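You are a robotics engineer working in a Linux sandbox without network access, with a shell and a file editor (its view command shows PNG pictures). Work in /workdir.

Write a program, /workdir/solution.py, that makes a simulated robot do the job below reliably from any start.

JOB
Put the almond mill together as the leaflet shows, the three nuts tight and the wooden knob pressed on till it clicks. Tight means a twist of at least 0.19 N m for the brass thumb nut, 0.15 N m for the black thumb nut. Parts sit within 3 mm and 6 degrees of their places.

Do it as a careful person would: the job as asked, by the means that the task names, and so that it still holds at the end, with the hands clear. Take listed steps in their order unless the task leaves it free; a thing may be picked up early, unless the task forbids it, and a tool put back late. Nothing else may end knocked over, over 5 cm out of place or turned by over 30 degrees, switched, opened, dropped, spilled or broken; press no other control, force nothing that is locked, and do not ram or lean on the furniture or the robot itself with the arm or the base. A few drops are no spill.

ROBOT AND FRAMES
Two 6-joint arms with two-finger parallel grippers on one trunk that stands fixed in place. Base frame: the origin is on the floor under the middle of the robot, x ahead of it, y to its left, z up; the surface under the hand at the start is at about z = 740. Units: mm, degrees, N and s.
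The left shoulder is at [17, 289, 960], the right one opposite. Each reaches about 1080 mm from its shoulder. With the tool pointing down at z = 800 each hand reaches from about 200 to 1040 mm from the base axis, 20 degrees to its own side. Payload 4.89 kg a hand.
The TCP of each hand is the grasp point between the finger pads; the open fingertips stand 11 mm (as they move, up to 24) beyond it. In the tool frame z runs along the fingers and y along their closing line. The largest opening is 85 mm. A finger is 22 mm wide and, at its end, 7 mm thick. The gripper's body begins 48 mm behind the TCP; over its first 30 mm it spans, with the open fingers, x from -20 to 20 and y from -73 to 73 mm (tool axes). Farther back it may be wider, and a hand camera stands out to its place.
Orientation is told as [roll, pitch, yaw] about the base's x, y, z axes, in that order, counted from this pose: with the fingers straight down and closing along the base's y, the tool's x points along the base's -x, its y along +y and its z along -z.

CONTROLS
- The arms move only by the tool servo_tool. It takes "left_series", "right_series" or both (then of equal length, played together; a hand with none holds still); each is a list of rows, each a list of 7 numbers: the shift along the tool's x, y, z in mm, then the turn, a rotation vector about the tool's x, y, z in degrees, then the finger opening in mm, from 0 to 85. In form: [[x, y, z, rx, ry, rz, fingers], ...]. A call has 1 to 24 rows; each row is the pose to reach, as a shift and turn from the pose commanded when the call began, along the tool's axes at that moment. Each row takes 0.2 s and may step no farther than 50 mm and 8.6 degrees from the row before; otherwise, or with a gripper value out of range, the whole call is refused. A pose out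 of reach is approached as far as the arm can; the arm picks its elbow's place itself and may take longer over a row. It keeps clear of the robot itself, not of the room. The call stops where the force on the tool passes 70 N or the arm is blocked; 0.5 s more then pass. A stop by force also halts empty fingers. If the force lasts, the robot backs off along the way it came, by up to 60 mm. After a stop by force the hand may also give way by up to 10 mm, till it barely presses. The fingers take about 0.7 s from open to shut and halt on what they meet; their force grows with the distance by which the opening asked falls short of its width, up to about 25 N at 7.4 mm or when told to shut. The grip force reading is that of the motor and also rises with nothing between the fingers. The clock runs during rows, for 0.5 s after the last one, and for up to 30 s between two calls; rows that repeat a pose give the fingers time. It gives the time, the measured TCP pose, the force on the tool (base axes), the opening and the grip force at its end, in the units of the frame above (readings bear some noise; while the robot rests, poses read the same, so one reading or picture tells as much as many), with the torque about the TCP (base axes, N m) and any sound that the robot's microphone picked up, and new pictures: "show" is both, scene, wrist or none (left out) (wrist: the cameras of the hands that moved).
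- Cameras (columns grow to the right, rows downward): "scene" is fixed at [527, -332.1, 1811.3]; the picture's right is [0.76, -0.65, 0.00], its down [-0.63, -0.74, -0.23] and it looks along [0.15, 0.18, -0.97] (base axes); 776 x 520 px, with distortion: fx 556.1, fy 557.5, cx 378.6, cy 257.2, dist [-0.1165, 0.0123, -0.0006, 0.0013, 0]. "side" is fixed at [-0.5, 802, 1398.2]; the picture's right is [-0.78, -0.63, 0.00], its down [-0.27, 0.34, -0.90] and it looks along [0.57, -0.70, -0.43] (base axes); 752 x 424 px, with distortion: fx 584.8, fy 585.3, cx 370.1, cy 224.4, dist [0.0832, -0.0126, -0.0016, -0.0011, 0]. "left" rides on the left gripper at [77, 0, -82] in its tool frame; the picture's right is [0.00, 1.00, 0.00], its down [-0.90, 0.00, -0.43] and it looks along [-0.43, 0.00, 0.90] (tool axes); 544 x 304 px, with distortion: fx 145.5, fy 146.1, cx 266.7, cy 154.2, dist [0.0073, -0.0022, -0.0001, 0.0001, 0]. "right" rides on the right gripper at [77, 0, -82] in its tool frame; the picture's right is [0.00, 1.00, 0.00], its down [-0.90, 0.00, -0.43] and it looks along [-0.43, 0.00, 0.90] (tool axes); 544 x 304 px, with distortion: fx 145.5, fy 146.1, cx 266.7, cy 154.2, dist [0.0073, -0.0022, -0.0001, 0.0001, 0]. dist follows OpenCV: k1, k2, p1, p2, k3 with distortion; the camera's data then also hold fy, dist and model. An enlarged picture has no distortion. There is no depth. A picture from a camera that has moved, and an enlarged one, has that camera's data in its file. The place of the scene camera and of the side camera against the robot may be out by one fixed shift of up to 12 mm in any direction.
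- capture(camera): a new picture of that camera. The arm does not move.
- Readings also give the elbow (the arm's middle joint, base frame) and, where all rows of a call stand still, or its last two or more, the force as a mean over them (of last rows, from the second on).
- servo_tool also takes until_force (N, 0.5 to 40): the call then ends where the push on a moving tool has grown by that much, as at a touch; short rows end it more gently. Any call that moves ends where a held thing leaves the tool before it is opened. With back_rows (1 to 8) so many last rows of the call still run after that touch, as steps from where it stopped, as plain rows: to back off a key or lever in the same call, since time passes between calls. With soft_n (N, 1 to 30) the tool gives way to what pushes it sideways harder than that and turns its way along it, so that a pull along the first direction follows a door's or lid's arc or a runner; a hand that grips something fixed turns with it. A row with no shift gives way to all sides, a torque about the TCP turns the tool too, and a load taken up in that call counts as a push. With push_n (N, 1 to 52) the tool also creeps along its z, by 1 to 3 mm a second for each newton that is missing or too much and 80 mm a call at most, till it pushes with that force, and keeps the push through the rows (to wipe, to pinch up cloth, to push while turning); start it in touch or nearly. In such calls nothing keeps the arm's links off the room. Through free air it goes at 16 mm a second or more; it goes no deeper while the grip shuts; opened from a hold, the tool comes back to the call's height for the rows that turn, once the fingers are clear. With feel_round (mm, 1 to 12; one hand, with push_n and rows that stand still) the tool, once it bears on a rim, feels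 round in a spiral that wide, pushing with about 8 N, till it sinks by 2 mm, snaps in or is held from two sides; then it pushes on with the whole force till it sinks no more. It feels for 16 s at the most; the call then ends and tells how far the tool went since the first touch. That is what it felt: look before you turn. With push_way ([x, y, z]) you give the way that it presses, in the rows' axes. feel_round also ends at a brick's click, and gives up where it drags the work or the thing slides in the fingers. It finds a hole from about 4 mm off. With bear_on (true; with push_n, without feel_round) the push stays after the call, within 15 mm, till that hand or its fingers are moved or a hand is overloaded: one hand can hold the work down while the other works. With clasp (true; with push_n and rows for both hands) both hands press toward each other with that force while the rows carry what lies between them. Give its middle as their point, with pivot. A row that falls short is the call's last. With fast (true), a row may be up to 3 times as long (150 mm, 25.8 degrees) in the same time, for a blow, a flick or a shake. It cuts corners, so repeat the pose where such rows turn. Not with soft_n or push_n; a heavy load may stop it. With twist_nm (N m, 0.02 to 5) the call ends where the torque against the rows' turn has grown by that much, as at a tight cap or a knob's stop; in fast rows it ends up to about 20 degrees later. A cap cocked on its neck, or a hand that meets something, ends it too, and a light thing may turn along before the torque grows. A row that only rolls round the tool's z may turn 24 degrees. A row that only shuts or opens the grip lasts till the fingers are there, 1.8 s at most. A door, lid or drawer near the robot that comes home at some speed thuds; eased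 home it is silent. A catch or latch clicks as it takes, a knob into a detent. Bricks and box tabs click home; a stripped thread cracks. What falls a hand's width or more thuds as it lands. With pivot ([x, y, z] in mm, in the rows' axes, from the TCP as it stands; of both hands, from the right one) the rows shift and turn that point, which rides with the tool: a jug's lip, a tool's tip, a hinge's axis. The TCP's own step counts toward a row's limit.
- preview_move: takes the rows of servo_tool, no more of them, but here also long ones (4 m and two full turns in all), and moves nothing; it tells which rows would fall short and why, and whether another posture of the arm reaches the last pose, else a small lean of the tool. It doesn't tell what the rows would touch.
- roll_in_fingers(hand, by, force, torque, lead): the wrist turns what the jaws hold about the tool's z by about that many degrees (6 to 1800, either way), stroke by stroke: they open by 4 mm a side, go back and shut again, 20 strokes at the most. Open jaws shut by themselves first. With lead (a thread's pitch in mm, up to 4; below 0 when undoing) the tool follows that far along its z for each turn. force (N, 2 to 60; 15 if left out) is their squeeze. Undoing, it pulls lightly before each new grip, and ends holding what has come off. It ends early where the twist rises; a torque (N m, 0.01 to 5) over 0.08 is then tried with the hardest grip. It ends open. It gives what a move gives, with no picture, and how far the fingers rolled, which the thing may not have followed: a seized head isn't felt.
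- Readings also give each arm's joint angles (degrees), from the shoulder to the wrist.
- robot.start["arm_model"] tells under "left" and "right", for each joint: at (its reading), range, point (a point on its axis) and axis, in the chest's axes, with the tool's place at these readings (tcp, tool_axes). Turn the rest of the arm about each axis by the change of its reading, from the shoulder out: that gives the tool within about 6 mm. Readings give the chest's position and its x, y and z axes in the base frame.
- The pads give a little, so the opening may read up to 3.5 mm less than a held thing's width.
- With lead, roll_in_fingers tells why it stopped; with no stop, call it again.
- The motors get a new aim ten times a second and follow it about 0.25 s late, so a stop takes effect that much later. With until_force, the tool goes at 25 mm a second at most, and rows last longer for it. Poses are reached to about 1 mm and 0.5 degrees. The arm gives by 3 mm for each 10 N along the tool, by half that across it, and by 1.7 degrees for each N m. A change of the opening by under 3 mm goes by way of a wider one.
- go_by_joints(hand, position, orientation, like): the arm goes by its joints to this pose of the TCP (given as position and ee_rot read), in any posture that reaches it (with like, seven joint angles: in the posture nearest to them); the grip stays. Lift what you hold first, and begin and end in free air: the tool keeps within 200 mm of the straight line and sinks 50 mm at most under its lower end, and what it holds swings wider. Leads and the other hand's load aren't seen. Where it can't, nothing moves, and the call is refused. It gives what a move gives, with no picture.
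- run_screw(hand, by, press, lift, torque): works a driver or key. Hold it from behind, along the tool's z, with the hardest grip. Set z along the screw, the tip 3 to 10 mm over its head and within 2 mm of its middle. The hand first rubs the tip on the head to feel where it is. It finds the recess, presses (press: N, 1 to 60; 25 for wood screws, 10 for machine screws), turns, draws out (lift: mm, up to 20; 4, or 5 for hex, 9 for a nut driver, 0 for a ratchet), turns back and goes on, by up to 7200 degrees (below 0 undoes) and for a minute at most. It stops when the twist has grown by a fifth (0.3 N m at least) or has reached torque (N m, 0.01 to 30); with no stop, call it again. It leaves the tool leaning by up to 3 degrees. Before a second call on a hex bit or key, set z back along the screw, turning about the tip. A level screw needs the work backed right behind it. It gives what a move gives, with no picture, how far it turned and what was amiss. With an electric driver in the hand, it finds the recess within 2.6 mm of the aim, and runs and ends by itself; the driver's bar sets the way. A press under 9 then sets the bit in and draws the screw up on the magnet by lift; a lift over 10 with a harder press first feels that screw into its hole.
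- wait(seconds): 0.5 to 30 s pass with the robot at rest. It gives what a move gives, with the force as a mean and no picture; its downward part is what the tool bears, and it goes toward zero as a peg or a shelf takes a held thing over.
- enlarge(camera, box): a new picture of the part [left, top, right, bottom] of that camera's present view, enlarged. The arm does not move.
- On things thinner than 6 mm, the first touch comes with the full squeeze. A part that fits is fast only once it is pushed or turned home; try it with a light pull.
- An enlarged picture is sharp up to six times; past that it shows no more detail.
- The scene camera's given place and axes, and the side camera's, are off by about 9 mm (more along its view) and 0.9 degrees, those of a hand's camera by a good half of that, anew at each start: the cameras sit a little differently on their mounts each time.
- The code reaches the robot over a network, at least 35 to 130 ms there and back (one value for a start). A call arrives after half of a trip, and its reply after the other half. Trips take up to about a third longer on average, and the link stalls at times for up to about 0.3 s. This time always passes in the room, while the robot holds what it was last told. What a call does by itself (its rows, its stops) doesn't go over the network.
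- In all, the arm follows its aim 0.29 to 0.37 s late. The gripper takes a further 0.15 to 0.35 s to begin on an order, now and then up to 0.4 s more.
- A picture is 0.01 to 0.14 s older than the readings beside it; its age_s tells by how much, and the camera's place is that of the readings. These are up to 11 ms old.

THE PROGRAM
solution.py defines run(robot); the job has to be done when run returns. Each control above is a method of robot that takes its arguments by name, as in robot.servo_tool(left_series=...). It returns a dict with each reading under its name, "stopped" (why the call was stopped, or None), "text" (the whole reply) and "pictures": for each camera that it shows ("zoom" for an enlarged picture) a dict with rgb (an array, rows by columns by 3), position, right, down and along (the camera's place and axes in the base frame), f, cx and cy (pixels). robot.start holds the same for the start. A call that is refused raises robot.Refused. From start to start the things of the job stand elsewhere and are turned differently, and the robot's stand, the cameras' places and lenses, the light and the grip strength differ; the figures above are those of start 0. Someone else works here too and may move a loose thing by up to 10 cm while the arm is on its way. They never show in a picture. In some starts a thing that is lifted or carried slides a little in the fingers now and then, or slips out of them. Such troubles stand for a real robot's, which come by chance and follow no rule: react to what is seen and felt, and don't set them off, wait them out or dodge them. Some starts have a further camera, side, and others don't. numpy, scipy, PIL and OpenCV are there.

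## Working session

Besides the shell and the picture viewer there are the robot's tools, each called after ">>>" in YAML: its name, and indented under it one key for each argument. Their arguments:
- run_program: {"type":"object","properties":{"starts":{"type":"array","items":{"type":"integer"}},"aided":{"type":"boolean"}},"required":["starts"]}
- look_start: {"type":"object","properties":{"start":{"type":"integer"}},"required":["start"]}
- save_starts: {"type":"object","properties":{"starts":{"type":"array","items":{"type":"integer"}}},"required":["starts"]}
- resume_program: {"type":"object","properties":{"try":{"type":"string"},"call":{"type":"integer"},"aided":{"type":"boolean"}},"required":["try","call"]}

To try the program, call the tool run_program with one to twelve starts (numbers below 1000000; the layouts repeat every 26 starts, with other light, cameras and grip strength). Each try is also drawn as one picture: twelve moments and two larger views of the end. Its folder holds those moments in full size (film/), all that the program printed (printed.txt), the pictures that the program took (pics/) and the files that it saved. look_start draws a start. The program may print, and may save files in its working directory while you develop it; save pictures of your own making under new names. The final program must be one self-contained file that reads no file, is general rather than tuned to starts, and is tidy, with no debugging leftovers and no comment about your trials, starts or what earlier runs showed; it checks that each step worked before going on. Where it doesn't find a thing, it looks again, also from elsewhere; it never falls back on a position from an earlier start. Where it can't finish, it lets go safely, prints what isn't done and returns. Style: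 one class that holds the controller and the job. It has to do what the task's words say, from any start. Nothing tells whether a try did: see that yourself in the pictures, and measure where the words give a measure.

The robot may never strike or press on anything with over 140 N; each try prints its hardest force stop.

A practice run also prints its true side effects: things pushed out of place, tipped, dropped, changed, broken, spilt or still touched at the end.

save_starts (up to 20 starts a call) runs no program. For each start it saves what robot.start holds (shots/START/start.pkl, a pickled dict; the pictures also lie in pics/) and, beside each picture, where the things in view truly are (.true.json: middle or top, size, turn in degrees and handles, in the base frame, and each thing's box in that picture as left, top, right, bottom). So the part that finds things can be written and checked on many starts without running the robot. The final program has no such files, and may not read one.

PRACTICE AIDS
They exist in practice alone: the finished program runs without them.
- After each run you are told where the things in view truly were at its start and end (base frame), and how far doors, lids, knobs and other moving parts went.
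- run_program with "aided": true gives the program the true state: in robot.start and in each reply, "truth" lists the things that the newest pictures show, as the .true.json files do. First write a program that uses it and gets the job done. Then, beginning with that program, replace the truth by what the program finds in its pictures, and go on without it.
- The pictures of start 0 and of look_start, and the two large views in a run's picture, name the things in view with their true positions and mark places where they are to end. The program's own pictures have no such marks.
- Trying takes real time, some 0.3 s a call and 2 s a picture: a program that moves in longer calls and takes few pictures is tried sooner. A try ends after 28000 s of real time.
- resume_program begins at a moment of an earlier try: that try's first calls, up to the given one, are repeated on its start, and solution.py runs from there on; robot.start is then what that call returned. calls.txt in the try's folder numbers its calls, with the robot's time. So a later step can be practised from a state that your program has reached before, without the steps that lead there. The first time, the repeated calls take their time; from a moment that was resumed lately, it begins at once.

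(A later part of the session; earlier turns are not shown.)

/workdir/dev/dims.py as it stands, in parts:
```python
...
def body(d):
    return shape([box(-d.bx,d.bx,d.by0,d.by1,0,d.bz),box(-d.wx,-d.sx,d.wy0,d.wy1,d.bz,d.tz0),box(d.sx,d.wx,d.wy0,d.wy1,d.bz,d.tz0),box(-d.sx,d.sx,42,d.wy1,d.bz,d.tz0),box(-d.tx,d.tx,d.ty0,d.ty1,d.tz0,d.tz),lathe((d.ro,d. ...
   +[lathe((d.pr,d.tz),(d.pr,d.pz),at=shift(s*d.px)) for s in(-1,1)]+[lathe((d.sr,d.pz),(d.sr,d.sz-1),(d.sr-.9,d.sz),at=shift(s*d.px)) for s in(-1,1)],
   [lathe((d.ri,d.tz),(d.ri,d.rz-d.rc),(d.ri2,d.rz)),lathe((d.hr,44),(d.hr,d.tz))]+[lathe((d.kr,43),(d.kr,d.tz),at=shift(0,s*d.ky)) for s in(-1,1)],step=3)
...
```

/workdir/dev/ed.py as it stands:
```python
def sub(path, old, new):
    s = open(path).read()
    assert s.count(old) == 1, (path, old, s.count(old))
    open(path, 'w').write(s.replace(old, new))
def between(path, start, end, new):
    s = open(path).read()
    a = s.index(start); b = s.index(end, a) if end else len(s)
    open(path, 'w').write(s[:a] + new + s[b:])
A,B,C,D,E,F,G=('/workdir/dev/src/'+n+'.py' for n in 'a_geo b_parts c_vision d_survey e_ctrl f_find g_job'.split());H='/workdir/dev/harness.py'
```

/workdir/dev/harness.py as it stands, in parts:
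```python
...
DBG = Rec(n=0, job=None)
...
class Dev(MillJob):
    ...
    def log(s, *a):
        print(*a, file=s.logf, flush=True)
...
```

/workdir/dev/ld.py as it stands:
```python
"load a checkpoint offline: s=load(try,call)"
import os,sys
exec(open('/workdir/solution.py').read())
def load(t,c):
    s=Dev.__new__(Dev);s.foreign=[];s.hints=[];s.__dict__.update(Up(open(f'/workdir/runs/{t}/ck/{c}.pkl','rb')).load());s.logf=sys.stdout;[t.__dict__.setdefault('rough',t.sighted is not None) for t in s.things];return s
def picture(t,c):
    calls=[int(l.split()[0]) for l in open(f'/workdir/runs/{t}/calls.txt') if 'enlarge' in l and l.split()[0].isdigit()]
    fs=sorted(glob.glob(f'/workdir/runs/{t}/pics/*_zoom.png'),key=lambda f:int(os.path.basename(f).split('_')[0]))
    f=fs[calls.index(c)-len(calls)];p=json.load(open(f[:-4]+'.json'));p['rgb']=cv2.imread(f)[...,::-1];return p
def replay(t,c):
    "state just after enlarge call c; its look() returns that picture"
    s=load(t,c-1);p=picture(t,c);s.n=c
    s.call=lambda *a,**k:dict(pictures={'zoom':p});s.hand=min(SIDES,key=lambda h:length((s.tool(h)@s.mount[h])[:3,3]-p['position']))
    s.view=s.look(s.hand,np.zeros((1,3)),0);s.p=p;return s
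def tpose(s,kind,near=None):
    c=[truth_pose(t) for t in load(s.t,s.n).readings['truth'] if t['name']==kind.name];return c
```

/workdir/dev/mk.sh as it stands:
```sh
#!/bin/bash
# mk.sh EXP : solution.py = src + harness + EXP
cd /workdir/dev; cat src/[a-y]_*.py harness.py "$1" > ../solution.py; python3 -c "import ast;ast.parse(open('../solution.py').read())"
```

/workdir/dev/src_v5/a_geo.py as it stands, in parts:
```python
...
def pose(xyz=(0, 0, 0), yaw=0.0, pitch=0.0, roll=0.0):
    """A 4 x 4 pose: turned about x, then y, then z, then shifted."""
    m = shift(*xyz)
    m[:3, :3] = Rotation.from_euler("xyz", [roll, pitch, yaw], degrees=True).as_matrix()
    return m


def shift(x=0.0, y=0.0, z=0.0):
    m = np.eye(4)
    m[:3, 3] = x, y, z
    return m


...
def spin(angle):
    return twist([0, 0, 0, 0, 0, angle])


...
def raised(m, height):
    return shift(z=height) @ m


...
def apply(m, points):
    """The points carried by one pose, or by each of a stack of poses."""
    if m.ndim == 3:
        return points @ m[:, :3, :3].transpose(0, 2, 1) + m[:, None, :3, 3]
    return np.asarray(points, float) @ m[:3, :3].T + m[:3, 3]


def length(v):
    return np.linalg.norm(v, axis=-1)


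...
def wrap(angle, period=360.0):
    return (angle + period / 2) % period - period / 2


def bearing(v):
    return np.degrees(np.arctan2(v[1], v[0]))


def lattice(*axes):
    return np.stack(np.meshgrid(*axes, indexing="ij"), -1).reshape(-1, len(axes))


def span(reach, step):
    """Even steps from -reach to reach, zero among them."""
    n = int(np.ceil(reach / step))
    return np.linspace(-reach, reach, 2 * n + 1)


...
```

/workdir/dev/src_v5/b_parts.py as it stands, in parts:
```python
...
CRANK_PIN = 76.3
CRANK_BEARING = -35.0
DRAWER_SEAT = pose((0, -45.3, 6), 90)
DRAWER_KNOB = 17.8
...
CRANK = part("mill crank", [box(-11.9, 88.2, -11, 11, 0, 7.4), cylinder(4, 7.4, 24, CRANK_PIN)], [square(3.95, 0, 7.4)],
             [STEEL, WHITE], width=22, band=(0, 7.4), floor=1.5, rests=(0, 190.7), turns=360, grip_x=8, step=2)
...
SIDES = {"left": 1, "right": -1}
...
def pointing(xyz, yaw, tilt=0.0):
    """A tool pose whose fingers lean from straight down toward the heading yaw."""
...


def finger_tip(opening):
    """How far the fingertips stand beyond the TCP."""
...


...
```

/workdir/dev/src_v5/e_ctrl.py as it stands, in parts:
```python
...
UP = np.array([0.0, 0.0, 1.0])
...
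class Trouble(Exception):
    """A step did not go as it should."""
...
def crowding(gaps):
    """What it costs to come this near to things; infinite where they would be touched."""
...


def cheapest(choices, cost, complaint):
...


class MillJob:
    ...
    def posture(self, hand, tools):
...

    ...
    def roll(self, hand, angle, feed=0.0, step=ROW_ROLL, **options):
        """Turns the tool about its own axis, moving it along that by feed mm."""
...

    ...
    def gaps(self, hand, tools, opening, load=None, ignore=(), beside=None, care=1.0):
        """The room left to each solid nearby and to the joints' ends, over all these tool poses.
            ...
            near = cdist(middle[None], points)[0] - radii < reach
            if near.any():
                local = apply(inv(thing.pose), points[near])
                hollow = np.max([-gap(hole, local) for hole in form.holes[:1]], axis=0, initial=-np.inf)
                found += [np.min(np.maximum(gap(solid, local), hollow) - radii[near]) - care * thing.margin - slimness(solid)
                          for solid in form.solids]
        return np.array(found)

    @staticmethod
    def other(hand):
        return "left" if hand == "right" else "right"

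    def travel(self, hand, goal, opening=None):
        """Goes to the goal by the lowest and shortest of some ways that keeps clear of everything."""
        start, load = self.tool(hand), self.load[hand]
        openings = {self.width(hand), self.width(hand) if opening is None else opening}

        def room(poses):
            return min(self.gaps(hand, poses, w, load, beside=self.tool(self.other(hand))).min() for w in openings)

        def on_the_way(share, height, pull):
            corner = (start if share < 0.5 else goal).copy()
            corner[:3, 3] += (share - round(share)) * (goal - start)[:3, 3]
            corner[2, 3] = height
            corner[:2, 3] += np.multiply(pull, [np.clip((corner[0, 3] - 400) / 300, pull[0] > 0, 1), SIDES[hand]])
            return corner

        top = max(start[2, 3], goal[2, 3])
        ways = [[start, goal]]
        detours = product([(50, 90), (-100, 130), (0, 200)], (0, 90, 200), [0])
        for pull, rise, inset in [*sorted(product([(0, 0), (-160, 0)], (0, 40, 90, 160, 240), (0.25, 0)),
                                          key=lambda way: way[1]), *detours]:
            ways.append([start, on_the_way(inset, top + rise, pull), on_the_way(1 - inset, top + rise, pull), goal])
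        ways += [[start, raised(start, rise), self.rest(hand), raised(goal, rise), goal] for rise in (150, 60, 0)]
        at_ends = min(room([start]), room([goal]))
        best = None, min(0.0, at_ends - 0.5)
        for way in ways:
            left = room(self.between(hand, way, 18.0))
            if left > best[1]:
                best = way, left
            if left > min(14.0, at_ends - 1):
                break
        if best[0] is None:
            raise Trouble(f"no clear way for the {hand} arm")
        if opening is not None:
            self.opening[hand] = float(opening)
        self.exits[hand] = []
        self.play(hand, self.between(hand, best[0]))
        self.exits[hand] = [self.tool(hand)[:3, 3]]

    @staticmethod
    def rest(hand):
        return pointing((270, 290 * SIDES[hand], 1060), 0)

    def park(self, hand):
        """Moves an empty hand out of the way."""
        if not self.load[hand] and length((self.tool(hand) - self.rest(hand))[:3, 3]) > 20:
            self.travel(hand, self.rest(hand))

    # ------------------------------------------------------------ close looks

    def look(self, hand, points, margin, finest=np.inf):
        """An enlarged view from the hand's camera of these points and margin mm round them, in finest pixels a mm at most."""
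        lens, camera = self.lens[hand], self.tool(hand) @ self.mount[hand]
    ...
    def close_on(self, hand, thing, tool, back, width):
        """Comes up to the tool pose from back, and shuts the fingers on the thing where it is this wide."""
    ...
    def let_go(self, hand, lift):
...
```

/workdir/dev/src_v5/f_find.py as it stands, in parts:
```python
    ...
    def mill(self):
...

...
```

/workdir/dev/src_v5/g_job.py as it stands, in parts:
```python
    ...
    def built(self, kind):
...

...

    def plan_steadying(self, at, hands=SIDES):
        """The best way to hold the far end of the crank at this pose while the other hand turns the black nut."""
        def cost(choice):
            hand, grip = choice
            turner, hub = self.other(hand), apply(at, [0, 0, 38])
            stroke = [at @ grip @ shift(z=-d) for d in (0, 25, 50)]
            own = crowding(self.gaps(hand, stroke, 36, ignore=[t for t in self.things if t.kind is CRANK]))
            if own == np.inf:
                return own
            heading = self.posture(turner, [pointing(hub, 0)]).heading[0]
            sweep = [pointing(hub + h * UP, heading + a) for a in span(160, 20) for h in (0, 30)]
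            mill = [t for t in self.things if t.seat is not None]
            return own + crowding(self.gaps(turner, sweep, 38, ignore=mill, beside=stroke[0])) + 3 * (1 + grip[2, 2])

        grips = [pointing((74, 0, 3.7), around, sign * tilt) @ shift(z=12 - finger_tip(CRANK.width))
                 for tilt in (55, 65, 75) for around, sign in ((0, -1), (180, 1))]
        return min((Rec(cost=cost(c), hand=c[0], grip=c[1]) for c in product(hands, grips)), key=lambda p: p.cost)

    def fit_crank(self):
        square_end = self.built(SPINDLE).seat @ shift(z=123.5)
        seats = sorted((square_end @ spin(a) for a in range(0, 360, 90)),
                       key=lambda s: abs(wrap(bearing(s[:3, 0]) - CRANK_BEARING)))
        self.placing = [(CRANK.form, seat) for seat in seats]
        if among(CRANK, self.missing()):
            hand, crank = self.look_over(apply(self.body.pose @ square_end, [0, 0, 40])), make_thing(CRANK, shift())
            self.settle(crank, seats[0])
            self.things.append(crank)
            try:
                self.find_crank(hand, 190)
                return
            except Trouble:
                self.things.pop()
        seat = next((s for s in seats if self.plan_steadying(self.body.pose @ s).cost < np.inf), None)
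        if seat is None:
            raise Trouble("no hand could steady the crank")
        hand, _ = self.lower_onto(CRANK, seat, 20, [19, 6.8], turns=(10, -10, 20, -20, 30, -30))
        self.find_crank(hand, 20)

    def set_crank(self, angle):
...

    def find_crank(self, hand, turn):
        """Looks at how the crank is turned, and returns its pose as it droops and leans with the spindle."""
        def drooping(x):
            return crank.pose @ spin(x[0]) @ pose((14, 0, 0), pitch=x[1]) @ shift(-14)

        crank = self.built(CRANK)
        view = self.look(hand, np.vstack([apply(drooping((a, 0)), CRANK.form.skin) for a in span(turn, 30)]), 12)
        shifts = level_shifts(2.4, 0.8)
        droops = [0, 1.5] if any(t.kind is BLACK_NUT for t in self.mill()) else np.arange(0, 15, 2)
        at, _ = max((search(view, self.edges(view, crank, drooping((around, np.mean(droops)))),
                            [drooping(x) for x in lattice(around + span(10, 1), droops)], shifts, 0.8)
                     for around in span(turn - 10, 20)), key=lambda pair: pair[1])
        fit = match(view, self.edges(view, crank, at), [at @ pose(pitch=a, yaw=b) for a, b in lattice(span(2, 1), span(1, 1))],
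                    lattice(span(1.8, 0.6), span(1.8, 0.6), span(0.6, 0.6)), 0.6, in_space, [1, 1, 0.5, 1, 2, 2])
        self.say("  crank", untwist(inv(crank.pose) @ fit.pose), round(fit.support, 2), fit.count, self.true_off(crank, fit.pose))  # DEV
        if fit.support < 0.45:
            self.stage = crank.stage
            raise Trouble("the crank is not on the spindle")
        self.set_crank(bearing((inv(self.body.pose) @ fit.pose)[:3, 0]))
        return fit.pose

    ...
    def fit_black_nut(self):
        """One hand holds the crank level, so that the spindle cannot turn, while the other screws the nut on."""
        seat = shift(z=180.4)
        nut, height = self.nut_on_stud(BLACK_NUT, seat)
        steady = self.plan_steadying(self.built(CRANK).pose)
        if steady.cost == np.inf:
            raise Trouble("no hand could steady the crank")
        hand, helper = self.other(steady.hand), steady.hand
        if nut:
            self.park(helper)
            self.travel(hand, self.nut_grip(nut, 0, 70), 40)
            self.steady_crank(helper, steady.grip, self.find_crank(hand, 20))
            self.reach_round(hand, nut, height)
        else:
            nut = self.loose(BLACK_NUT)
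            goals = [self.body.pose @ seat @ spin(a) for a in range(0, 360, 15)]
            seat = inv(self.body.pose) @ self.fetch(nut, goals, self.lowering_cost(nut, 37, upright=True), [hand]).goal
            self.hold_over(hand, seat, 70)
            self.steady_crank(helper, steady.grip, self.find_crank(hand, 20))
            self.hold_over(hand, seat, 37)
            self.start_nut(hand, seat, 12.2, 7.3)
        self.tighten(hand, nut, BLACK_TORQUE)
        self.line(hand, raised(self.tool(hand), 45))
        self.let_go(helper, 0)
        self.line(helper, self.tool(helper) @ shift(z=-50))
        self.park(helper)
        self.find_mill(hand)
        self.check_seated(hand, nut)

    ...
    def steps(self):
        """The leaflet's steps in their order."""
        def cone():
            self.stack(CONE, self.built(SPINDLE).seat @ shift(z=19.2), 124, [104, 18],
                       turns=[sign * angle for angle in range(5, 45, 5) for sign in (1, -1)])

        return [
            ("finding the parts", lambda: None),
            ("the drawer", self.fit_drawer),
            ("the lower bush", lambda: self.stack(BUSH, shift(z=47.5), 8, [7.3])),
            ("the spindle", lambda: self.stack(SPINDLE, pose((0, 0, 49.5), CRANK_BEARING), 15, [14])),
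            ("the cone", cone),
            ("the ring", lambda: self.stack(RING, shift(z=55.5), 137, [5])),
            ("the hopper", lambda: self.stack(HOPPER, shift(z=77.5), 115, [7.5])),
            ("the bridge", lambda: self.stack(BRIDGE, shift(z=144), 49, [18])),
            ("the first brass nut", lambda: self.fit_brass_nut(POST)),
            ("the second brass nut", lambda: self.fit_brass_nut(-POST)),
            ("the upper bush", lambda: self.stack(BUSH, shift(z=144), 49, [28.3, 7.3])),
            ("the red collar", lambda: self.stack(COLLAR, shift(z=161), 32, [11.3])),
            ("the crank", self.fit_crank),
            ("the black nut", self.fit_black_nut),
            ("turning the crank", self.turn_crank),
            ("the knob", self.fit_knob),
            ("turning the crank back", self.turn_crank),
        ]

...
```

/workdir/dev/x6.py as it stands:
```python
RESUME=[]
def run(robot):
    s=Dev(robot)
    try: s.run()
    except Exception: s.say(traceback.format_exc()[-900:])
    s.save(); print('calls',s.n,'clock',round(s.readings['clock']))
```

View /workdir/dev/a.png

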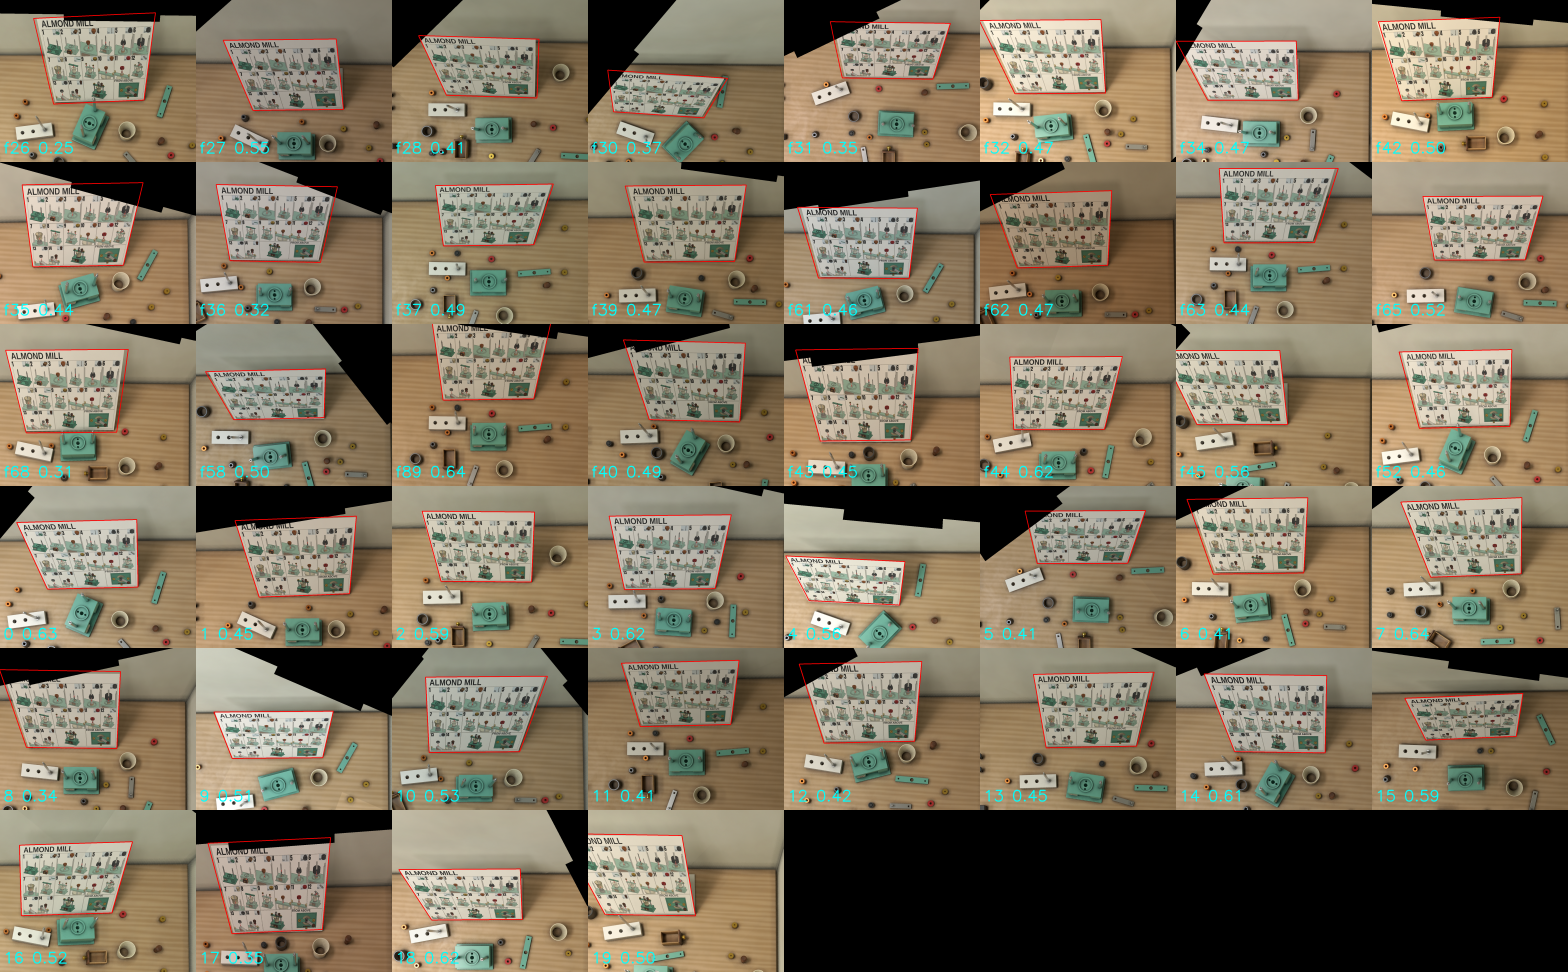

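```bash
cd /workdir/dev; awk '$1==500{p=1} p' ../runs/028_start44/log.txt | grep -v chart_bench | head -64 | cut -c1-290
```

```text
500 t852 fit_black_nut/fetch/take/travel   L [493.9, -125.4, 809.8] [0.7, 0.2, 0.0] F[-0.1, 0.3, -0.1] T[0.02, 0.02, -0.01] w37.5  
501 t852 fit_black_nut/fetch/take/find_loose/look enlarge    
  fit 501.1 find_loose/fit_on_level sup 0.85 n 151 [-1.23 -0.43 -0.01 -0.  ] -> [ 494.4  -125.54  740.02] -0.0
  fit 501.2 find_loose/fit_on_level sup 0.84 n 151 [-1.23 -0.5  -0.01 -0.  ] -> [ 494.4  -125.53  740.02] -0.0
  fit 501.3 find_loose/fit_on_level sup 0.56 n 141 [ 0.07  0.3  -0.    0.26] -> [ 491.23 -113.21  752.19] -76.7
  fit 501.4 find_loose/fit_on_level sup 0.45 n 159 [0.31 0.   0.   0.29] -> [ 498.53 -124.65  752.19] -159.7
  fit 501.5 find_loose/fit_on_level sup 0.53 n 156 [ 0.13  0.4  -0.    1.15] -> [ 501.73 -119.    752.19] -137.9
  fit 501.6 find_loose/fit_on_level sup 0.55 n 150 [ 0.38  0.07  0.   -0.5 ] -> [ 503.7  -123.76  745.61] -170.5
  fit 501.7 find_loose/fit_on_level sup 0.57 n 151 [ 0.06  0.09  0.   -0.33] -> [ 503.73 -123.86  745.61] -171.3
  fit 501.8 find_loose/fit_on_level sup 0.55 n 150 [0.37 0.29 0.   0.  ] -> [ 503.71 -123.72  745.61] -171.0
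  fit 501.9 find_loose/fit_on_level sup 0.60 n 166 [ 0.23 -0.38  0.   -0.  ] -> [ 495.19 -125.42  759.03] 180.0
502 t856 fit_black_nut/fetch/take/close_on   L [494.5, -125.5, 788.7] [-0.2, -0.2, 0.0] F[-0.5, -0.5, -0.3] T[0.0, -0.02, -0.02] w37.5  
503 t858 fit_black_nut/fetch/take/close_on/touch  {'until_force': 8} L [494.7, -124.8, 769.4] [-0.1, 0.1, 0.0] F[0.4, -0.4, 0.6] T[0.0, 0.03, 0.01] w37.5  
504 t859 fit_black_nut/fetch/take/close_on/set_fingers   L [494.6, -124.8, 769.2] [-0.1, 0.2, 0.0] F[-0.5, 0.1, 0.3] T[-0.01, 0.04, -0.02] w25.6  
505 t860 fit_black_nut/fetch/take   L [494.3, -124.7, 803.9] [-0.1, 0.2, 0.0] F[0.1, -0.3, 0.1] T[0.0, 0.0, -0.02] w25.6  
506 t860 fit_black_nut/fetch/take/check_hold/look enlarge    
  fit 506.1 take/check_hold sup 0.94 n 116 [-0.48  0.   -0.01  0.02  0.   -0.  ] -> [ 494.56 -124.75  774.73] 0.0
  fit 506.2 check_hold/slid sup 0.94 n 116 [-0.53  0.    0.34  0.85  0.   -0.  ] -> [ 494.2  -124.75  775.08] -0.0
  hold black thumb nut [-0.48  0.   -0.01 -0.    0.02 -0.  ] 0.94 [-0.54  0.   -0.36 -0.    0.85 -0.  ] 0.94 T[-0.1  -0.25  0.28] yaw -0 tilt 0
507 t863 fit_black_nut/hold_over/travel   L [661.9, -58.7, 1019.8] [-0.3, 0.0, 15.0] F[0.4, -0.5, 0.0] T[-0.03, -0.02, 0.02] w25.6  
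508 t863 fit_black_nut/hold_over/find_mill/look enlarge    
  fit 508.1 hold_over/find_mill sup 0.62 n 1052 [ 0.17 -0.06 -0.   -0.  ] -> [661.96 -60.34 740.03] -89.9
  fit 508.2 hold_over/find_mill sup 0.64 n 1052 [ 0.42 -0.1  -0.    0.08] -> [662.21 -60.38 740.03] -89.8
509 t863 fit_black_nut/hold_over/check_hold/look enlarge    
  fit 509.1 hold_over/check_hold sup 0.90 n 116 [-0.08  0.    0.02  0.06  0.   -0.  ] -> [662.34 -58.73 990.61] 15.0
  fit 509.2 check_hold/slid sup 0.90 n 116 [ 0.23  0.01 -0.45 -0.36 -0.   -0.  ] -> [662.63 -58.66 989.7 ] 15.0
  hold black thumb nut [-0.08  0.    0.02 -0.    0.06 -0.  ] 0.9 [-1.18  0.01  0.93 -0.    1.64 -0.  ] 0.9 T[-1.29 -0.25  0.37] yaw -0 tilt 0
510 t865 fit_black_nut/hold_over/tare wait {'seconds': 0.5}   
511 t865 fit_black_nut/find_crank/look enlarge    
  fit 511.1 fit_black_nut/find_crank sup 0.60 n 218 [-0.36 -0.01 -0.02  0.07 -0.12  0.47] -> [662.01 -60.2  915.5 ] -112.8
  crank [-0.14 -0.    2.47  0.2   9.88 -0.54] 0.6 218 T[ -2.74  -1.47 -17.5 ] yaw 1 tilt 14
512 t870 fit_black_nut/steady_crank/travel   R [611.4, -181.5, 933.7] [-0.1, -64.6, 67.5] F[-0.3, -0.5, 0.9] T[0.01, -0.01, -0.03] w36.1  
513 t871 fit_black_nut/steady_crank/close_on   R [620.5, -157.9, 921.8] [-0.2, -65.1, 67.0] F[0.4, 0.5, 0.4] T[0.0, 0.0, -0.03] w36.1  
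514 t872 fit_black_nut/steady_crank/close_on/touch  {'until_force': 8} R [626.7, -143.1, 914.1] [-0.7, -65.1, 67.6] F[-2.7, -1.0, -0.1] T[0.01, 0.03, 0.0] w36.0 stopped in row 3 (right hand): the force on the tool changed by as much as was asked; the commanded pose now lies on the row's li
515 t873 fit_black_nut/steady_crank/close_on/set_fingers   R [626.7, -143.3, 914.2] [-0.6, -65.1, 67.6] F[-2.4, -0.4, -0.3] T[0.0, 0.01, -0.02] w36.0  
516 t874 fit_black_nut/steady_crank/close_on   R [611.7, -178.6, 933.1] [-0.6, -64.7, 67.6] F[0.5, -0.5, -0.1] T[-0.02, 0.02, 0.01] w36.4  
  at 516 fit_black_nut/steady_crank/close_on
517 t878 withdraw/park/travel   R [270.8, -291.7, 1060.0] [0.1, 0.2, 0.2] F[0.2, 0.1, -0.2] T[0.04, 0.03, -0.02] w36.4  
518 t881 withdraw/put_back/put_down/travel   L [605.0, 125.1, 814.5] [0.0, 0.0, 30.2] F[0.5, -0.1, -0.2] T[0.02, 0.01, 0.04] w25.6  
519 t881 withdraw/put_back/put_down/check_hold/look enlarge    
  fit 519.1 put_down/check_hold sup 0.91 n 116 [-0.03  0.    0.02  0.08  0.   -0.  ] -> [605.35 125.31 785.29] 30.2
  fit 519.2 check_hold/slid sup 0.92 n 116 [ 0.21  0.   -0.69  0.59 -0.   -0.  ] -> [606.1  125.75 783.91] 30.2
  hold black thumb nut [-0.03  0.    0.02 -0.    0.08 -0.  ] 0.91 [-1.17  0.    1.4  -0.    0.59  0.  ] 0.92 T[-0.36 -0.31 -0.31] yaw -0 tilt 0
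520 t883 withdraw/put_back/put_down   L [603.6, 123.8, 776.5] [0.1, 0.1, 29.6] F[-0.2, 0.6, -0.3] T[0.0, 0.01, 0.01] w25.6  
521 t885 withdraw/put_back/put_down/touch  {'until_force': 4} L [604.3, 125.2, 769.1] [0.1, 0.1, 30.1] F[0.6, 0.0, 0.7] T[0.0, -0.02, -0.06] w25.6 stopped in row 4 (left hand): the force on the tool changed by as much as was asked; the commanded pose now lies on the row's line, as far alon
522 t886 withdraw/put_back/put_down/let_go/set_fingers   L [604.3, 125.1, 769.2] [0.1, 0.1, 30.1] F[1.1, -0.3, 0.2] T[0.02, 0.0, 0.02] w32.7  
523 t888 withdraw/put_back/put_down/let_go   L [604.3, 125.1, 818.4] [0.1, 0.0, 30.1] F[0.2, -0.7, 0.4] T[0.0, 0.03, 0.0] w32.7  
524 t890 withdraw/park/travel   L [270.2, 290.8, 1060.9] [-0.5, -0.2, 0.0] F[-0.2, -0.7, -0.5] T[-0.02, 0.03, -0.01] w32.7  
survey [] []
  at 533 fit_black_nut
survey [] []
  at 542 fit_black_nut
```

```bash
cd /workdir/dev; R=../runs/028_start44; grep -n "^  crank\|caught" $R/log.txt | cut -c1-200; grep "^  crank" ../runs/028_start{58,89,40,43,45,52}/log.txt ../runs/020_start{28,30,31,34}/log.txt | grep -v "tilt [012]$" | cut -c1-200; grep -h "steady_crank/close_on/touch" ../runs/0{19,20,28}*/log.txt | cut -c1-200; ls $R/fit | tail -32 | tr '\n' ' '; python3 - <<'E'
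exec(open('/workdir/dev/ld.py').read())
a=picture('028_start44',511)['rgb'][...,::-1]; b=cv2.imread('/workdir/runs/028_start44/fit/511_1.jpg')
cv2.imwrite('a.png',cv2.resize(np.hstack([a,b]),None,fx=1.45,fy=1.45,interpolation=cv2.INTER_CUBIC))
E
```

```text
108:  caught flour drawer 52 83.3 [0. 0. 0. 0. 0. 0.] 83.4 [-4.7  0.6  1.4] T[-82.64  -0.15  -1.13] yaw -1 tilt 0
120:  caught flour drawer 60 83.3 [-0.    0.4   0.92  0.    0.    0.  ] 83.8 [-7.5  0.3  2.3] T[-82.64  -0.65   0.87] yaw -0 tilt 0
340:  caught grinding ring 183 5 [0. 0. 0. 0. 0. 0.] 4.1 [ 4.4 -1.   6.6] T[0.16 0.24 2.47] yaw -0 tilt 2
465:  caught brass thumb nut 265 11 [0. 0. 0. 0. 0. 0.] 9.3 [ 2.7 -1.1  4.8] T[ 0.01 -0.74  8.97] yaw -0 tilt 0
765:  caught mill crank 485 6.8 [0. 0. 0. 0. 0. 0.] 7.6 [-0.8  0.   7.3] T[1.68 0.6  6.97] yaw 0 tilt 1
783:  crank [ 0.65 -0.52  2.39  0.33 11.65 -3.13] 0.74 180 T[ -1.81  -0.96 -17.42] yaw 0 tilt 14
816:  crank [-0.14 -0.    2.47  0.2   9.88 -0.54] 0.6 218 T[ -2.74  -1.47 -17.5 ] yaw 1 tilt 14
../runs/028_start58/log.txt:  crank [ 0.3   0.04  3.98  0.21 13.11 -1.38] 0.92 184 T[ -1.06  -1.56 -19.02] yaw -0 tilt 12
../runs/028_start58/log.txt:  crank [ 0.26 -0.03  3.56 -0.19 11.78  0.47] 0.81 229 T[ -1.07  -1.51 -18.6 ] yaw -1 tilt 12
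../runs/028_start89/log.txt:  crank [ 0.29 -0.54  3.95  0.1  12.92 -0.52] 0.89 183 T[ -1.59   0.17 -20.11] yaw -0 tilt 12
../runs/028_start89/log.txt:  crank [-0.15 -0.12  2.76  0.16 12.14 -0.13] 0.99 168 T[ -1.9    0.93 -18.92] yaw -0 tilt 12
../runs/028_start40/log.txt:  crank [ 1.   -0.61  1.74 -0.17 10.97  1.7 ] 0.91 158 T[ -1.51  -0.72 -16.74] yaw 0 tilt 12
../runs/028_start40/log.txt:  crank [ 1.31 -0.22  2.3   0.63 11.49 -0.33] 0.9 231 T[ -1.39  -0.28 -17.3 ] yaw 0 tilt 12
../runs/028_start43/log.txt:  crank [-0.12  0.66  2.93  0.27 12.62 -2.28] 0.91 186 T[ -1.03  -0.73 -18.02] yaw 0 tilt 12
../runs/028_start43/log.txt:  crank [-0.1   0.45  2.3   0.02 11.62  0.22] 0.9 194 T[ -0.97  -1.01 -17.4 ] yaw 0 tilt 12
../runs/028_start45/log.txt:  crank [ 0.48  0.2   1.87 -0.06 10.32 -0.19] 0.91 157 T[ -1.2   -1.86 -18.01] yaw -1 tilt 12
../runs/028_start45/log.txt:  crank [ 0.82  0.99  2.43  0.41 11.59 -0.26] 0.83 230 T[ -1.71  -1.   -18.57] yaw -0 tilt 12
../runs/028_start52/log.txt:  crank [ 1.01  0.31  3.55 -0.09 12.65 -0.49] 0.9 157 T[ -0.57  -0.55 -19.98] yaw 0 tilt 12
../runs/028_start52/log.txt:  crank [ 0.43  0.24  3.55 -0.12 11.63  0.05] 0.88 159 T[ -0.99  -0.91 -19.97] yaw 0 tilt 12
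../runs/020_start28/log.txt:  crank [ 1.51 -0.85  2.27  0.02 11.91  0.64] 0.84 183 T[ -0.42  -0.11 -18.44] yaw -0 tilt 12
../runs/020_start28/log.txt:  crank [ 1.12 -0.23  2.71 -0.14 14.12 -0.12] 0.93 204 T[ -1.08   0.47 -18.88] yaw 0 tilt 12
../runs/020_start30/log.txt:  crank [ 1.44 -0.23  2.36  0.01 14.32 -0.05] 0.87 185 T[ -1.09   0.18 -18.52] yaw 1 tilt 12
../runs/020_start30/log.txt:  crank [ 0.7  -0.06  3.53  0.13 11.88 -0.01] 0.94 190 T[ -1.85   0.08 -19.68] yaw 1 tilt 12
../runs/020_start31/log.txt:  crank [-0.35 -0.26  2.42 -0.34 11.79  1.72] 0.94 157 T[ -1.75   1.43 -18.5 ] yaw -0 tilt 12
../runs/020_start31/log.txt:  crank [-0.25 -0.09  2.32 -0.3  11.99 -0.47] 0.94 197 T[ -1.65   1.53 -18.41] yaw 0 tilt 12
../runs/020_start34/log.txt:  crank [ 0.19  0.35  2.3   0.13 11.46 -1.07] 0.9 162 T[ -1.38  -0.94 -18.44] yaw 0 tilt 12
../runs/020_start34/log.txt:  crank [ 0.44  0.02  3.45 -0.23 12.83  0.5 ] 0.88 230 T[ -1.02  -0.94 -19.59] yaw -0 tilt 12
503 t786 fit_black_nut/steady_crank/close_on/touch  {'until_force': 8} L [679.5, -102.7, 907.4] [1.2, -68.3, -37.9] F[-0.6, 0.0, -0.6] T[0.01, 0.02, 0.02] w35.6  
492 t836 fit_black_nut/steady_crank/close_on/touch  {'until_force': 8} R [655.7, -146.4, 909.7] [-0.4, -67.1, 53.2] F[0.0, 1.0, 0.6] T[-0.08, 0.02, -0.01] w35.6  
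571 t871 fit_black_nut/steady_crank/close_on/touch  {'until_force': 8} L [685.5, -75.8, 907.9] [0.4, -67.0, -33.9] F[-1.2, -0.6, 0.6] T[-0.02, -0.02, -0.01] w35.4  
780 t1449 fit_black_nut/steady_crank/close_on/touch  {'until_force': 8} L [658.1, -105.1, 905.8] [0.1, -69.2, -34.4] F[-0.3, 0.2, -0.9] T[-0.01, 0.04, 0.02] w36.4  
472 t755 fit_black_nut/steady_crank/close_on/touch  {'until_force': 8} R [591.2, -150.5, 911.0] [-1.0, -67.0, 11.1] F[0.0, 0.4, 0.1] T[-0.03, 0.02, -0.01] w36.6  
544 t834 fit_black_nut/steady_crank/close_on/touch  {'until_force': 8} L [705.5, -145.5, 908.7] [0.7, -66.9, -45.0] F[1.2, -0.1, 0.4] T[0.03, -0.02, 0.03] w36.7  
518 t841 fit_black_nut/steady_crank/close_on/touch  {'until_force': 8} R [622.9, -165.9, 908.4] [0.4, -68.0, 49.6] F[0.1, 0.2, -0.2] T[-0.03, 0.01, -0.02] w36.5  
495 t895 fit_black_nut/steady_crank/close_on/touch  {'until_force': 8} L [651.0, -197.4, 908.9] [-2.2, -66.4, 27.4] F[0.5, -0.2, 0.7] T[0.0, -0.01, 0.01] w35.9  
499 t880 fit_black_nut/steady_crank/close_on/touch  {'until_force': 8} R [553.1, -138.8, 909.6] [-0.8, -66.8, 53.4] F[-0.5, 0.0, -0.1] T[-0.01, 0.01, 0.01] w36.4  
514 t872 fit_black_nut/steady_crank/close_on/touch  {'until_force': 8} R [626.7, -143.1, 914.1] [-0.7, -65.1, 67.6] F[-2.7, -1.0, -0.1] T[0.01, 0.03, 0.0] w36.0 stopped in row 3 (right hand): the forc
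520 t834 fit_black_nut/steady_crank/close_on/touch  {'until_force': 8} R [516.2, -82.6, 909.3] [-0.8, -66.4, 55.0] F[0.4, 0.4, 0.3] T[0.0, 0.0, 0.0] w36.5  
493 t826 fit_black_nut/steady_crank/close_on/touch  {'until_force': 8} L [670.4, -140.5, 911.9] [-0.6, -66.8, 34.1] F[-0.4, -0.6, 0.3] T[0.02, -0.01, -0.05] w35.8  
540 t904 fit_black_nut/steady_crank/close_on/touch  {'until_force': 8} R [724.5, -114.7, 911.0] [-0.4, -66.8, 66.1] F[-0.3, 0.1, 0.6] T[0.03, 0.02, 0.01] w35.5  
542 t916 fit_black_nut/steady_crank/close_on/touch  {'until_force': 8} L [734.4, -70.1, 909.2] [-0.5, -66.8, -34.3] F[-0.1, 0.6, 0.4] T[0.02, 0.01, 0.02] w36.6  
460_3.jpg 460_4.jpg 460_5.jpg 460_6.jpg 460_7.jpg 465_1.jpg 465_2.jpg 467_1.jpg 467_2.jpg 468_1.jpg 468_2.jpg 487_1.jpg 487_2.jpg 498_1.jpg 501_1.jpg 501_2.jpg 501_3.jpg 501_4.jpg 501_5.jpg 501_6.jpg 501_7.jpg 501_8.jpg 501_9.jpg 506_1.jpg 506_2.jpg 508_1.jpg 508_2.jpg 509_1.jpg 509_2.jpg 511_1.jpg 519_1.jpg 519_2.jpg 
```

View /workdir/dev/a.png

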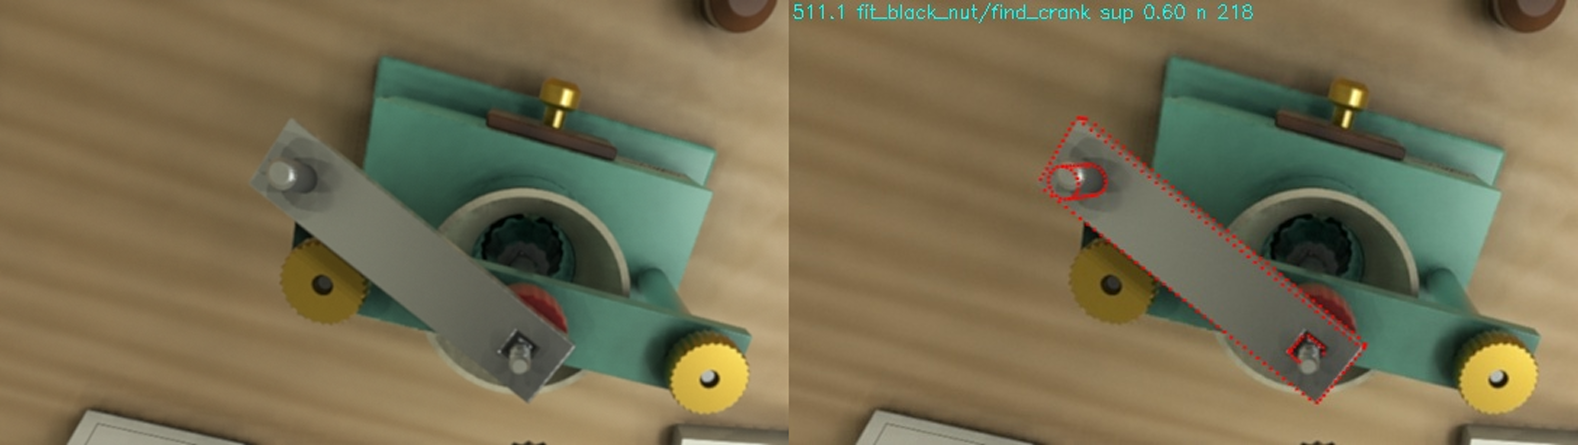

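```bash
cd /workdir/dev; export OMP_NUM_THREADS=1; grep -h "seen mill spindle" ../runs/028*/log.txt | cut -c1-150; python3 - <<'E'
from ed import *
sub(B,"CRANK_BEARING = -35.0\n","CRANK_BEARING, ROOMY_BEARING = -35.0, -52.0\nCRANK_DROOP = 13.0\n")
sub(G,"pose((0, 0, 49.5), CRANK_BEARING)","pose((0, 0, 49.5), ROOMY_BEARING)")
between(G,"    def plan_steadying(","    def fit_crank(",'''    @staticmethod
    def drooping(at, turn, droop):
        """A level crank's pose turned about the spindle and tipped over the collar's rim."""
        return at @ spin(turn) @ pose((14, 0, 0), pitch=droop) @ shift(-14)

    def plan_steadying(self, at, play=3):
        """The best way to hold the far end of the crank at this pose while the other hand turns the black nut."""
        def cost(choice):
            hand, grip = choice
            turner, hub = self.other(hand), apply(at, [0, 0, 38])
            ends = [at, *(self.drooping(at, turn, CRANK_DROOP) for turn in (play, -play))]
            stroke = [end @ grip @ shift(z=-d) for end in ends for d in (0, 25, 50)]
            own = crowding(self.gaps(hand, stroke, 36, ignore=[t for t in self.things if t.kind is CRANK]))
            if own == np.inf:
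                return own
            heading = self.posture(turner, [pointing(hub, 0)]).heading[0]
            sweep = [pointing(hub + h * UP, heading + a) for a in span(160, 20) for h in (0, 30)]
            return own + crowding(self.gaps(turner, sweep, 38, ignore=self.mill(), beside=stroke[0])) + 3 * (1 + grip[2, 2])

        grips = [pointing((74, 0, 3.7), around, sign * tilt) @ shift(z=12 - finger_tip(CRANK.width))
                 for tilt in (55, 65, 75) for around, sign in ((0, -1), (180, 1))]
        return min((Rec(cost=cost(c), hand=c[0], grip=c[1]) for c in product(SIDES, grips)), key=lambda p: p.cost)

    def swing_crank(self):
        """Turns the loose crank by its hub, without passing a brass nut, to where a hand can get at its far end."""
        def turn_cost(turn):
            return self.plan_steadying(crank.pose @ spin(turn), 6).cost + abs(turn) / 60

        def grip_cost(choice):
            hand, tool = choice
            stroke = [raised(tool, h) @ spin(-k * turn) for k in (0, 0.5, 1) for h in (0, 45)]
            return crowding(self.gaps(hand, stroke, 34, ignore=[crank])) + length((tool - self.tool(hand))[:3, 3]) / 400

        crank = self.built(CRANK)
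        angle = bearing(crank.seat[:3, 0])
        turn = cheapest(np.copysign(np.arange(45, 140, 10), angle) - angle, turn_cost, "no hand could steady the crank")
        tools = [crank.pose @ pointing((0, 0, 2.5 + finger_tip(CRANK.width)), around) for around in (0, 180)]
        hand, tool = cheapest(product(SIDES, tools), grip_cost, "no way to reach the crank's hub")
        self.park(self.other(hand))
        self.travel(hand, raised(tool, 45), 34)
        self.close_on(hand, crank, tool, 45 * UP, CRANK.width)
        self.roll(hand, -turn, step=8, twist_nm=0.4)
        self.let_go(hand, 70)
        self.set_crank(angle + turn)
        self.find_crank(hand, 30)
        self.park(hand)

''')
sub(G,'''                       key=lambda s: abs(wrap(bearing(s[:3, 0]) - CRANK_BEARING)))''','''                       key=lambda s: abs(wrap(bearing(s[:3, 0]) - ROOMY_BEARING)))''')
sub(G,'''        seat = next((s for s in seats if self.plan_steadying(self.body.pose @ s).cost < np.inf), None)
        if seat is None:
            raise Trouble("no hand could steady the crank")
''','''        seat = next((s for s in seats if self.plan_steadying(self.body.pose @ s, 6).cost < np.inf), seats[0])
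''')
sub(G,'''        def drooping(x):
            return crank.pose @ spin(x[0]) @ pose((14, 0, 0), pitch=x[1]) @ shift(-14)

        crank = self.built(CRANK)
        view = self.look(hand, np.vstack([apply(drooping((a, 0)), CRANK.form.skin) for a in span(turn, 30)]), 12)''','''        crank = self.built(CRANK)
        drooping = partial(self.drooping, crank.pose)
        view = self.look(hand, np.vstack([apply(drooping(a, 0), CRANK.form.skin) for a in span(turn, 30)]), 12)''')
sub(G,"else np.arange(0, 15, 2)","else np.arange(0, CRANK_DROOP + 4, 2)")
sub(G,"drooping((around, np.mean(droops)))","drooping(around, np.mean(droops))")
sub(G,"[drooping(x) for x in lattice(around","[drooping(*x) for x in lattice(around")
sub(G,'''        steady = self.plan_steadying(self.built(CRANK).pose)
        if steady.cost == np.inf:
            raise Trouble("no hand could steady the crank")
''','''        if self.plan_steadying(self.built(CRANK).pose).cost == np.inf:
            self.swing_crank()
        steady = self.plan_steadying(self.built(CRANK).pose)
        if steady.cost == np.inf:
            raise Trouble("no hand could steady the crank")
''')
E
./mk.sh x6.py; cat > /tmp/q.py <<'E'
exec(open('/workdir/dev/ld.py').read()); DBG.job=None
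for t in '028_start44 028_start58 028_start89 028_start40 028_start43 028_start45 028_start52 020_start28 020_start30 020_start31 020_start34 019_start3 019_start7 019_start15'.split():
    c=[int(l.split()[0]) for l in open(f'/workdir/runs/{t}/log.txt') if 'fit_black_nut' in l and l.split()[0].isdigit()][0]
    s=load(t,c-1); cr=s.built(CRANK); out=[]
    for a in (-25,-30,-35,-40,-45,-52,-70,-90,-110,-128,-140,52,90,128):
        p=s.plan_steadying(s.body.pose@pose((0,0,173),a),3); out.append(f"{a}:{p.hand[0]}{p.cost:.1f}" if p.cost<99 else f"{a}:-")
    print(t,round(bearing(s.body.pose[:3,0])),round(bearing(cr.seat[:3,0])),*out,flush=True)
E
python3 /tmp/q.py
```

```text
  seen mill spindle [-0.88  0.53 -0.1   0.1  -0.19 -1.22] 0.88 270 T[-0.21 -1.33  0.5 ] yaw -0 tilt 0
  seen mill spindle [ 0.07  0.03 -0.09 -0.08 -0.12 90.04] 0.82 272 T[-0.08 -0.19  0.4 ] yaw -2 tilt 0
  seen mill spindle [ 0.2  -0.12  0.1   0.12  0.2   5.73] 0.76 270 T[0.1  0.24 0.47] yaw 7 tilt 0
  seen mill spindle [ 0.59 -0.67  0.19  0.01 -0.04  1.9 ] 0.84 271 T[1.23 0.22 0.36] yaw 2 tilt 0
  seen mill spindle [-0.21 -0.35  0.15 -0.08  0.06  2.6 ] 0.85 267 T[-0.37  0.24  0.07] yaw 0 tilt 0
  seen mill spindle [ 0.39 -0.42  0.12  0.03  0.01  5.74] 0.78 263 T[0.95 0.33 0.45] yaw 2 tilt 0
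  seen mill spindle [ 0.24  0.13 -0.02 -0.13  0.03  0.77] 0.78 265 T[-0.15 -0.15  0.34] yaw -2 tilt 0
028_start44 -90 -22 -25:- -30:- -35:- -40:r3.1 -45:r2.0 -52:r1.8 -70:r1.8 -90:l1.8 -110:l1.8 -128:l1.8 -140:l3.0 52:- 90:- 128:-
028_start58 -84 -31 -25:- -30:- -35:- -40:r3.2 -45:r2.1 -52:r1.9 -70:r1.9 -90:l1.8 -110:l1.8 -128:l1.8 -140:l3.0 52:- 90:- 128:-
028_start89 -90 -125 -25:- -30:- -35:- -40:- -45:- -52:l3.2 -70:l2.2 -90:l1.8 -110:l1.8 -128:l1.8 -140:l3.0 52:- 90:- 128:-
028_start40 -30 -125 -25:- -30:- -35:- -40:- -45:- -52:- -70:- -90:- -110:- -128:l2.4 -140:l3.2 52:- 90:- 128:l2.3
028_start43 -90 -37 -25:- -30:- -35:- -40:r3.2 -45:r2.2 -52:r2.0 -70:r1.8 -90:r1.8 -110:l1.8 -128:l1.8 -140:l3.0 52:- 90:- 128:-
028_start45 -92 -33 -25:- -30:- -35:- -40:r3.1 -45:r2.1 -52:r1.9 -70:r1.8 -90:l1.8 -110:l1.8 -128:l1.8 -140:l3.0 52:r2.4 90:- 128:l3.0
028_start52 -23 -123 -25:- -30:- -35:- -40:- -45:r2.9 -52:r2.6 -70:r2.9 -90:r2.9 -110:r2.3 -128:r2.2 -140:l3.3 52:- 90:l2.7 128:l2.3
020_start28 -89 -125 -25:- -30:- -35:- -40:- -45:- -52:l3.5 -70:l2.4 -90:l1.8 -110:l1.8 -128:l1.8 -140:l3.0 52:- 90:- 128:-
020_start30 -44 -126 -25:- -30:- -35:- -40:- -45:- -52:- -70:r2.9 -90:r2.0 -110:r1.8 -128:r1.8 -140:l3.0 52:- 90:- 128:l2.5
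020_start31 -92 -132 -25:- -30:- -35:- -40:- -45:- -52:- -70:l2.3 -90:l1.8 -110:l1.8 -128:l1.8 -140:l3.0 52:- 90:- 128:-
020_start34 -94 -37 -25:- -30:- -35:- -40:r3.1 -45:r2.0 -52:r1.8 -70:r1.8 -90:l1.8 -110:l1.8 -128:l1.8 -140:l3.0 52:- 90:- 128:-
019_start3 -94 -33 -25:- -30:- -35:- -40:r3.0 -45:r2.0 -52:r1.8 -70:r1.8 -90:l1.8 -110:l1.8 -128:l1.8 -140:l3.0 52:- 90:- 128:-
019_start7 -90 -124 -25:- -30:- -35:- -40:- -45:- -52:l2.7 -70:l2.2 -90:l1.8 -110:l1.8 -128:l1.8 -140:l3.0 52:- 90:- 128:-
019_start15 -90 -127 -25:- -30:- -35:- -40:- -45:- -52:- -70:l2.3 -90:l1.8 -110:l1.8 -128:l1.8 -140:l3.0 52:- 90:- 128:-
```

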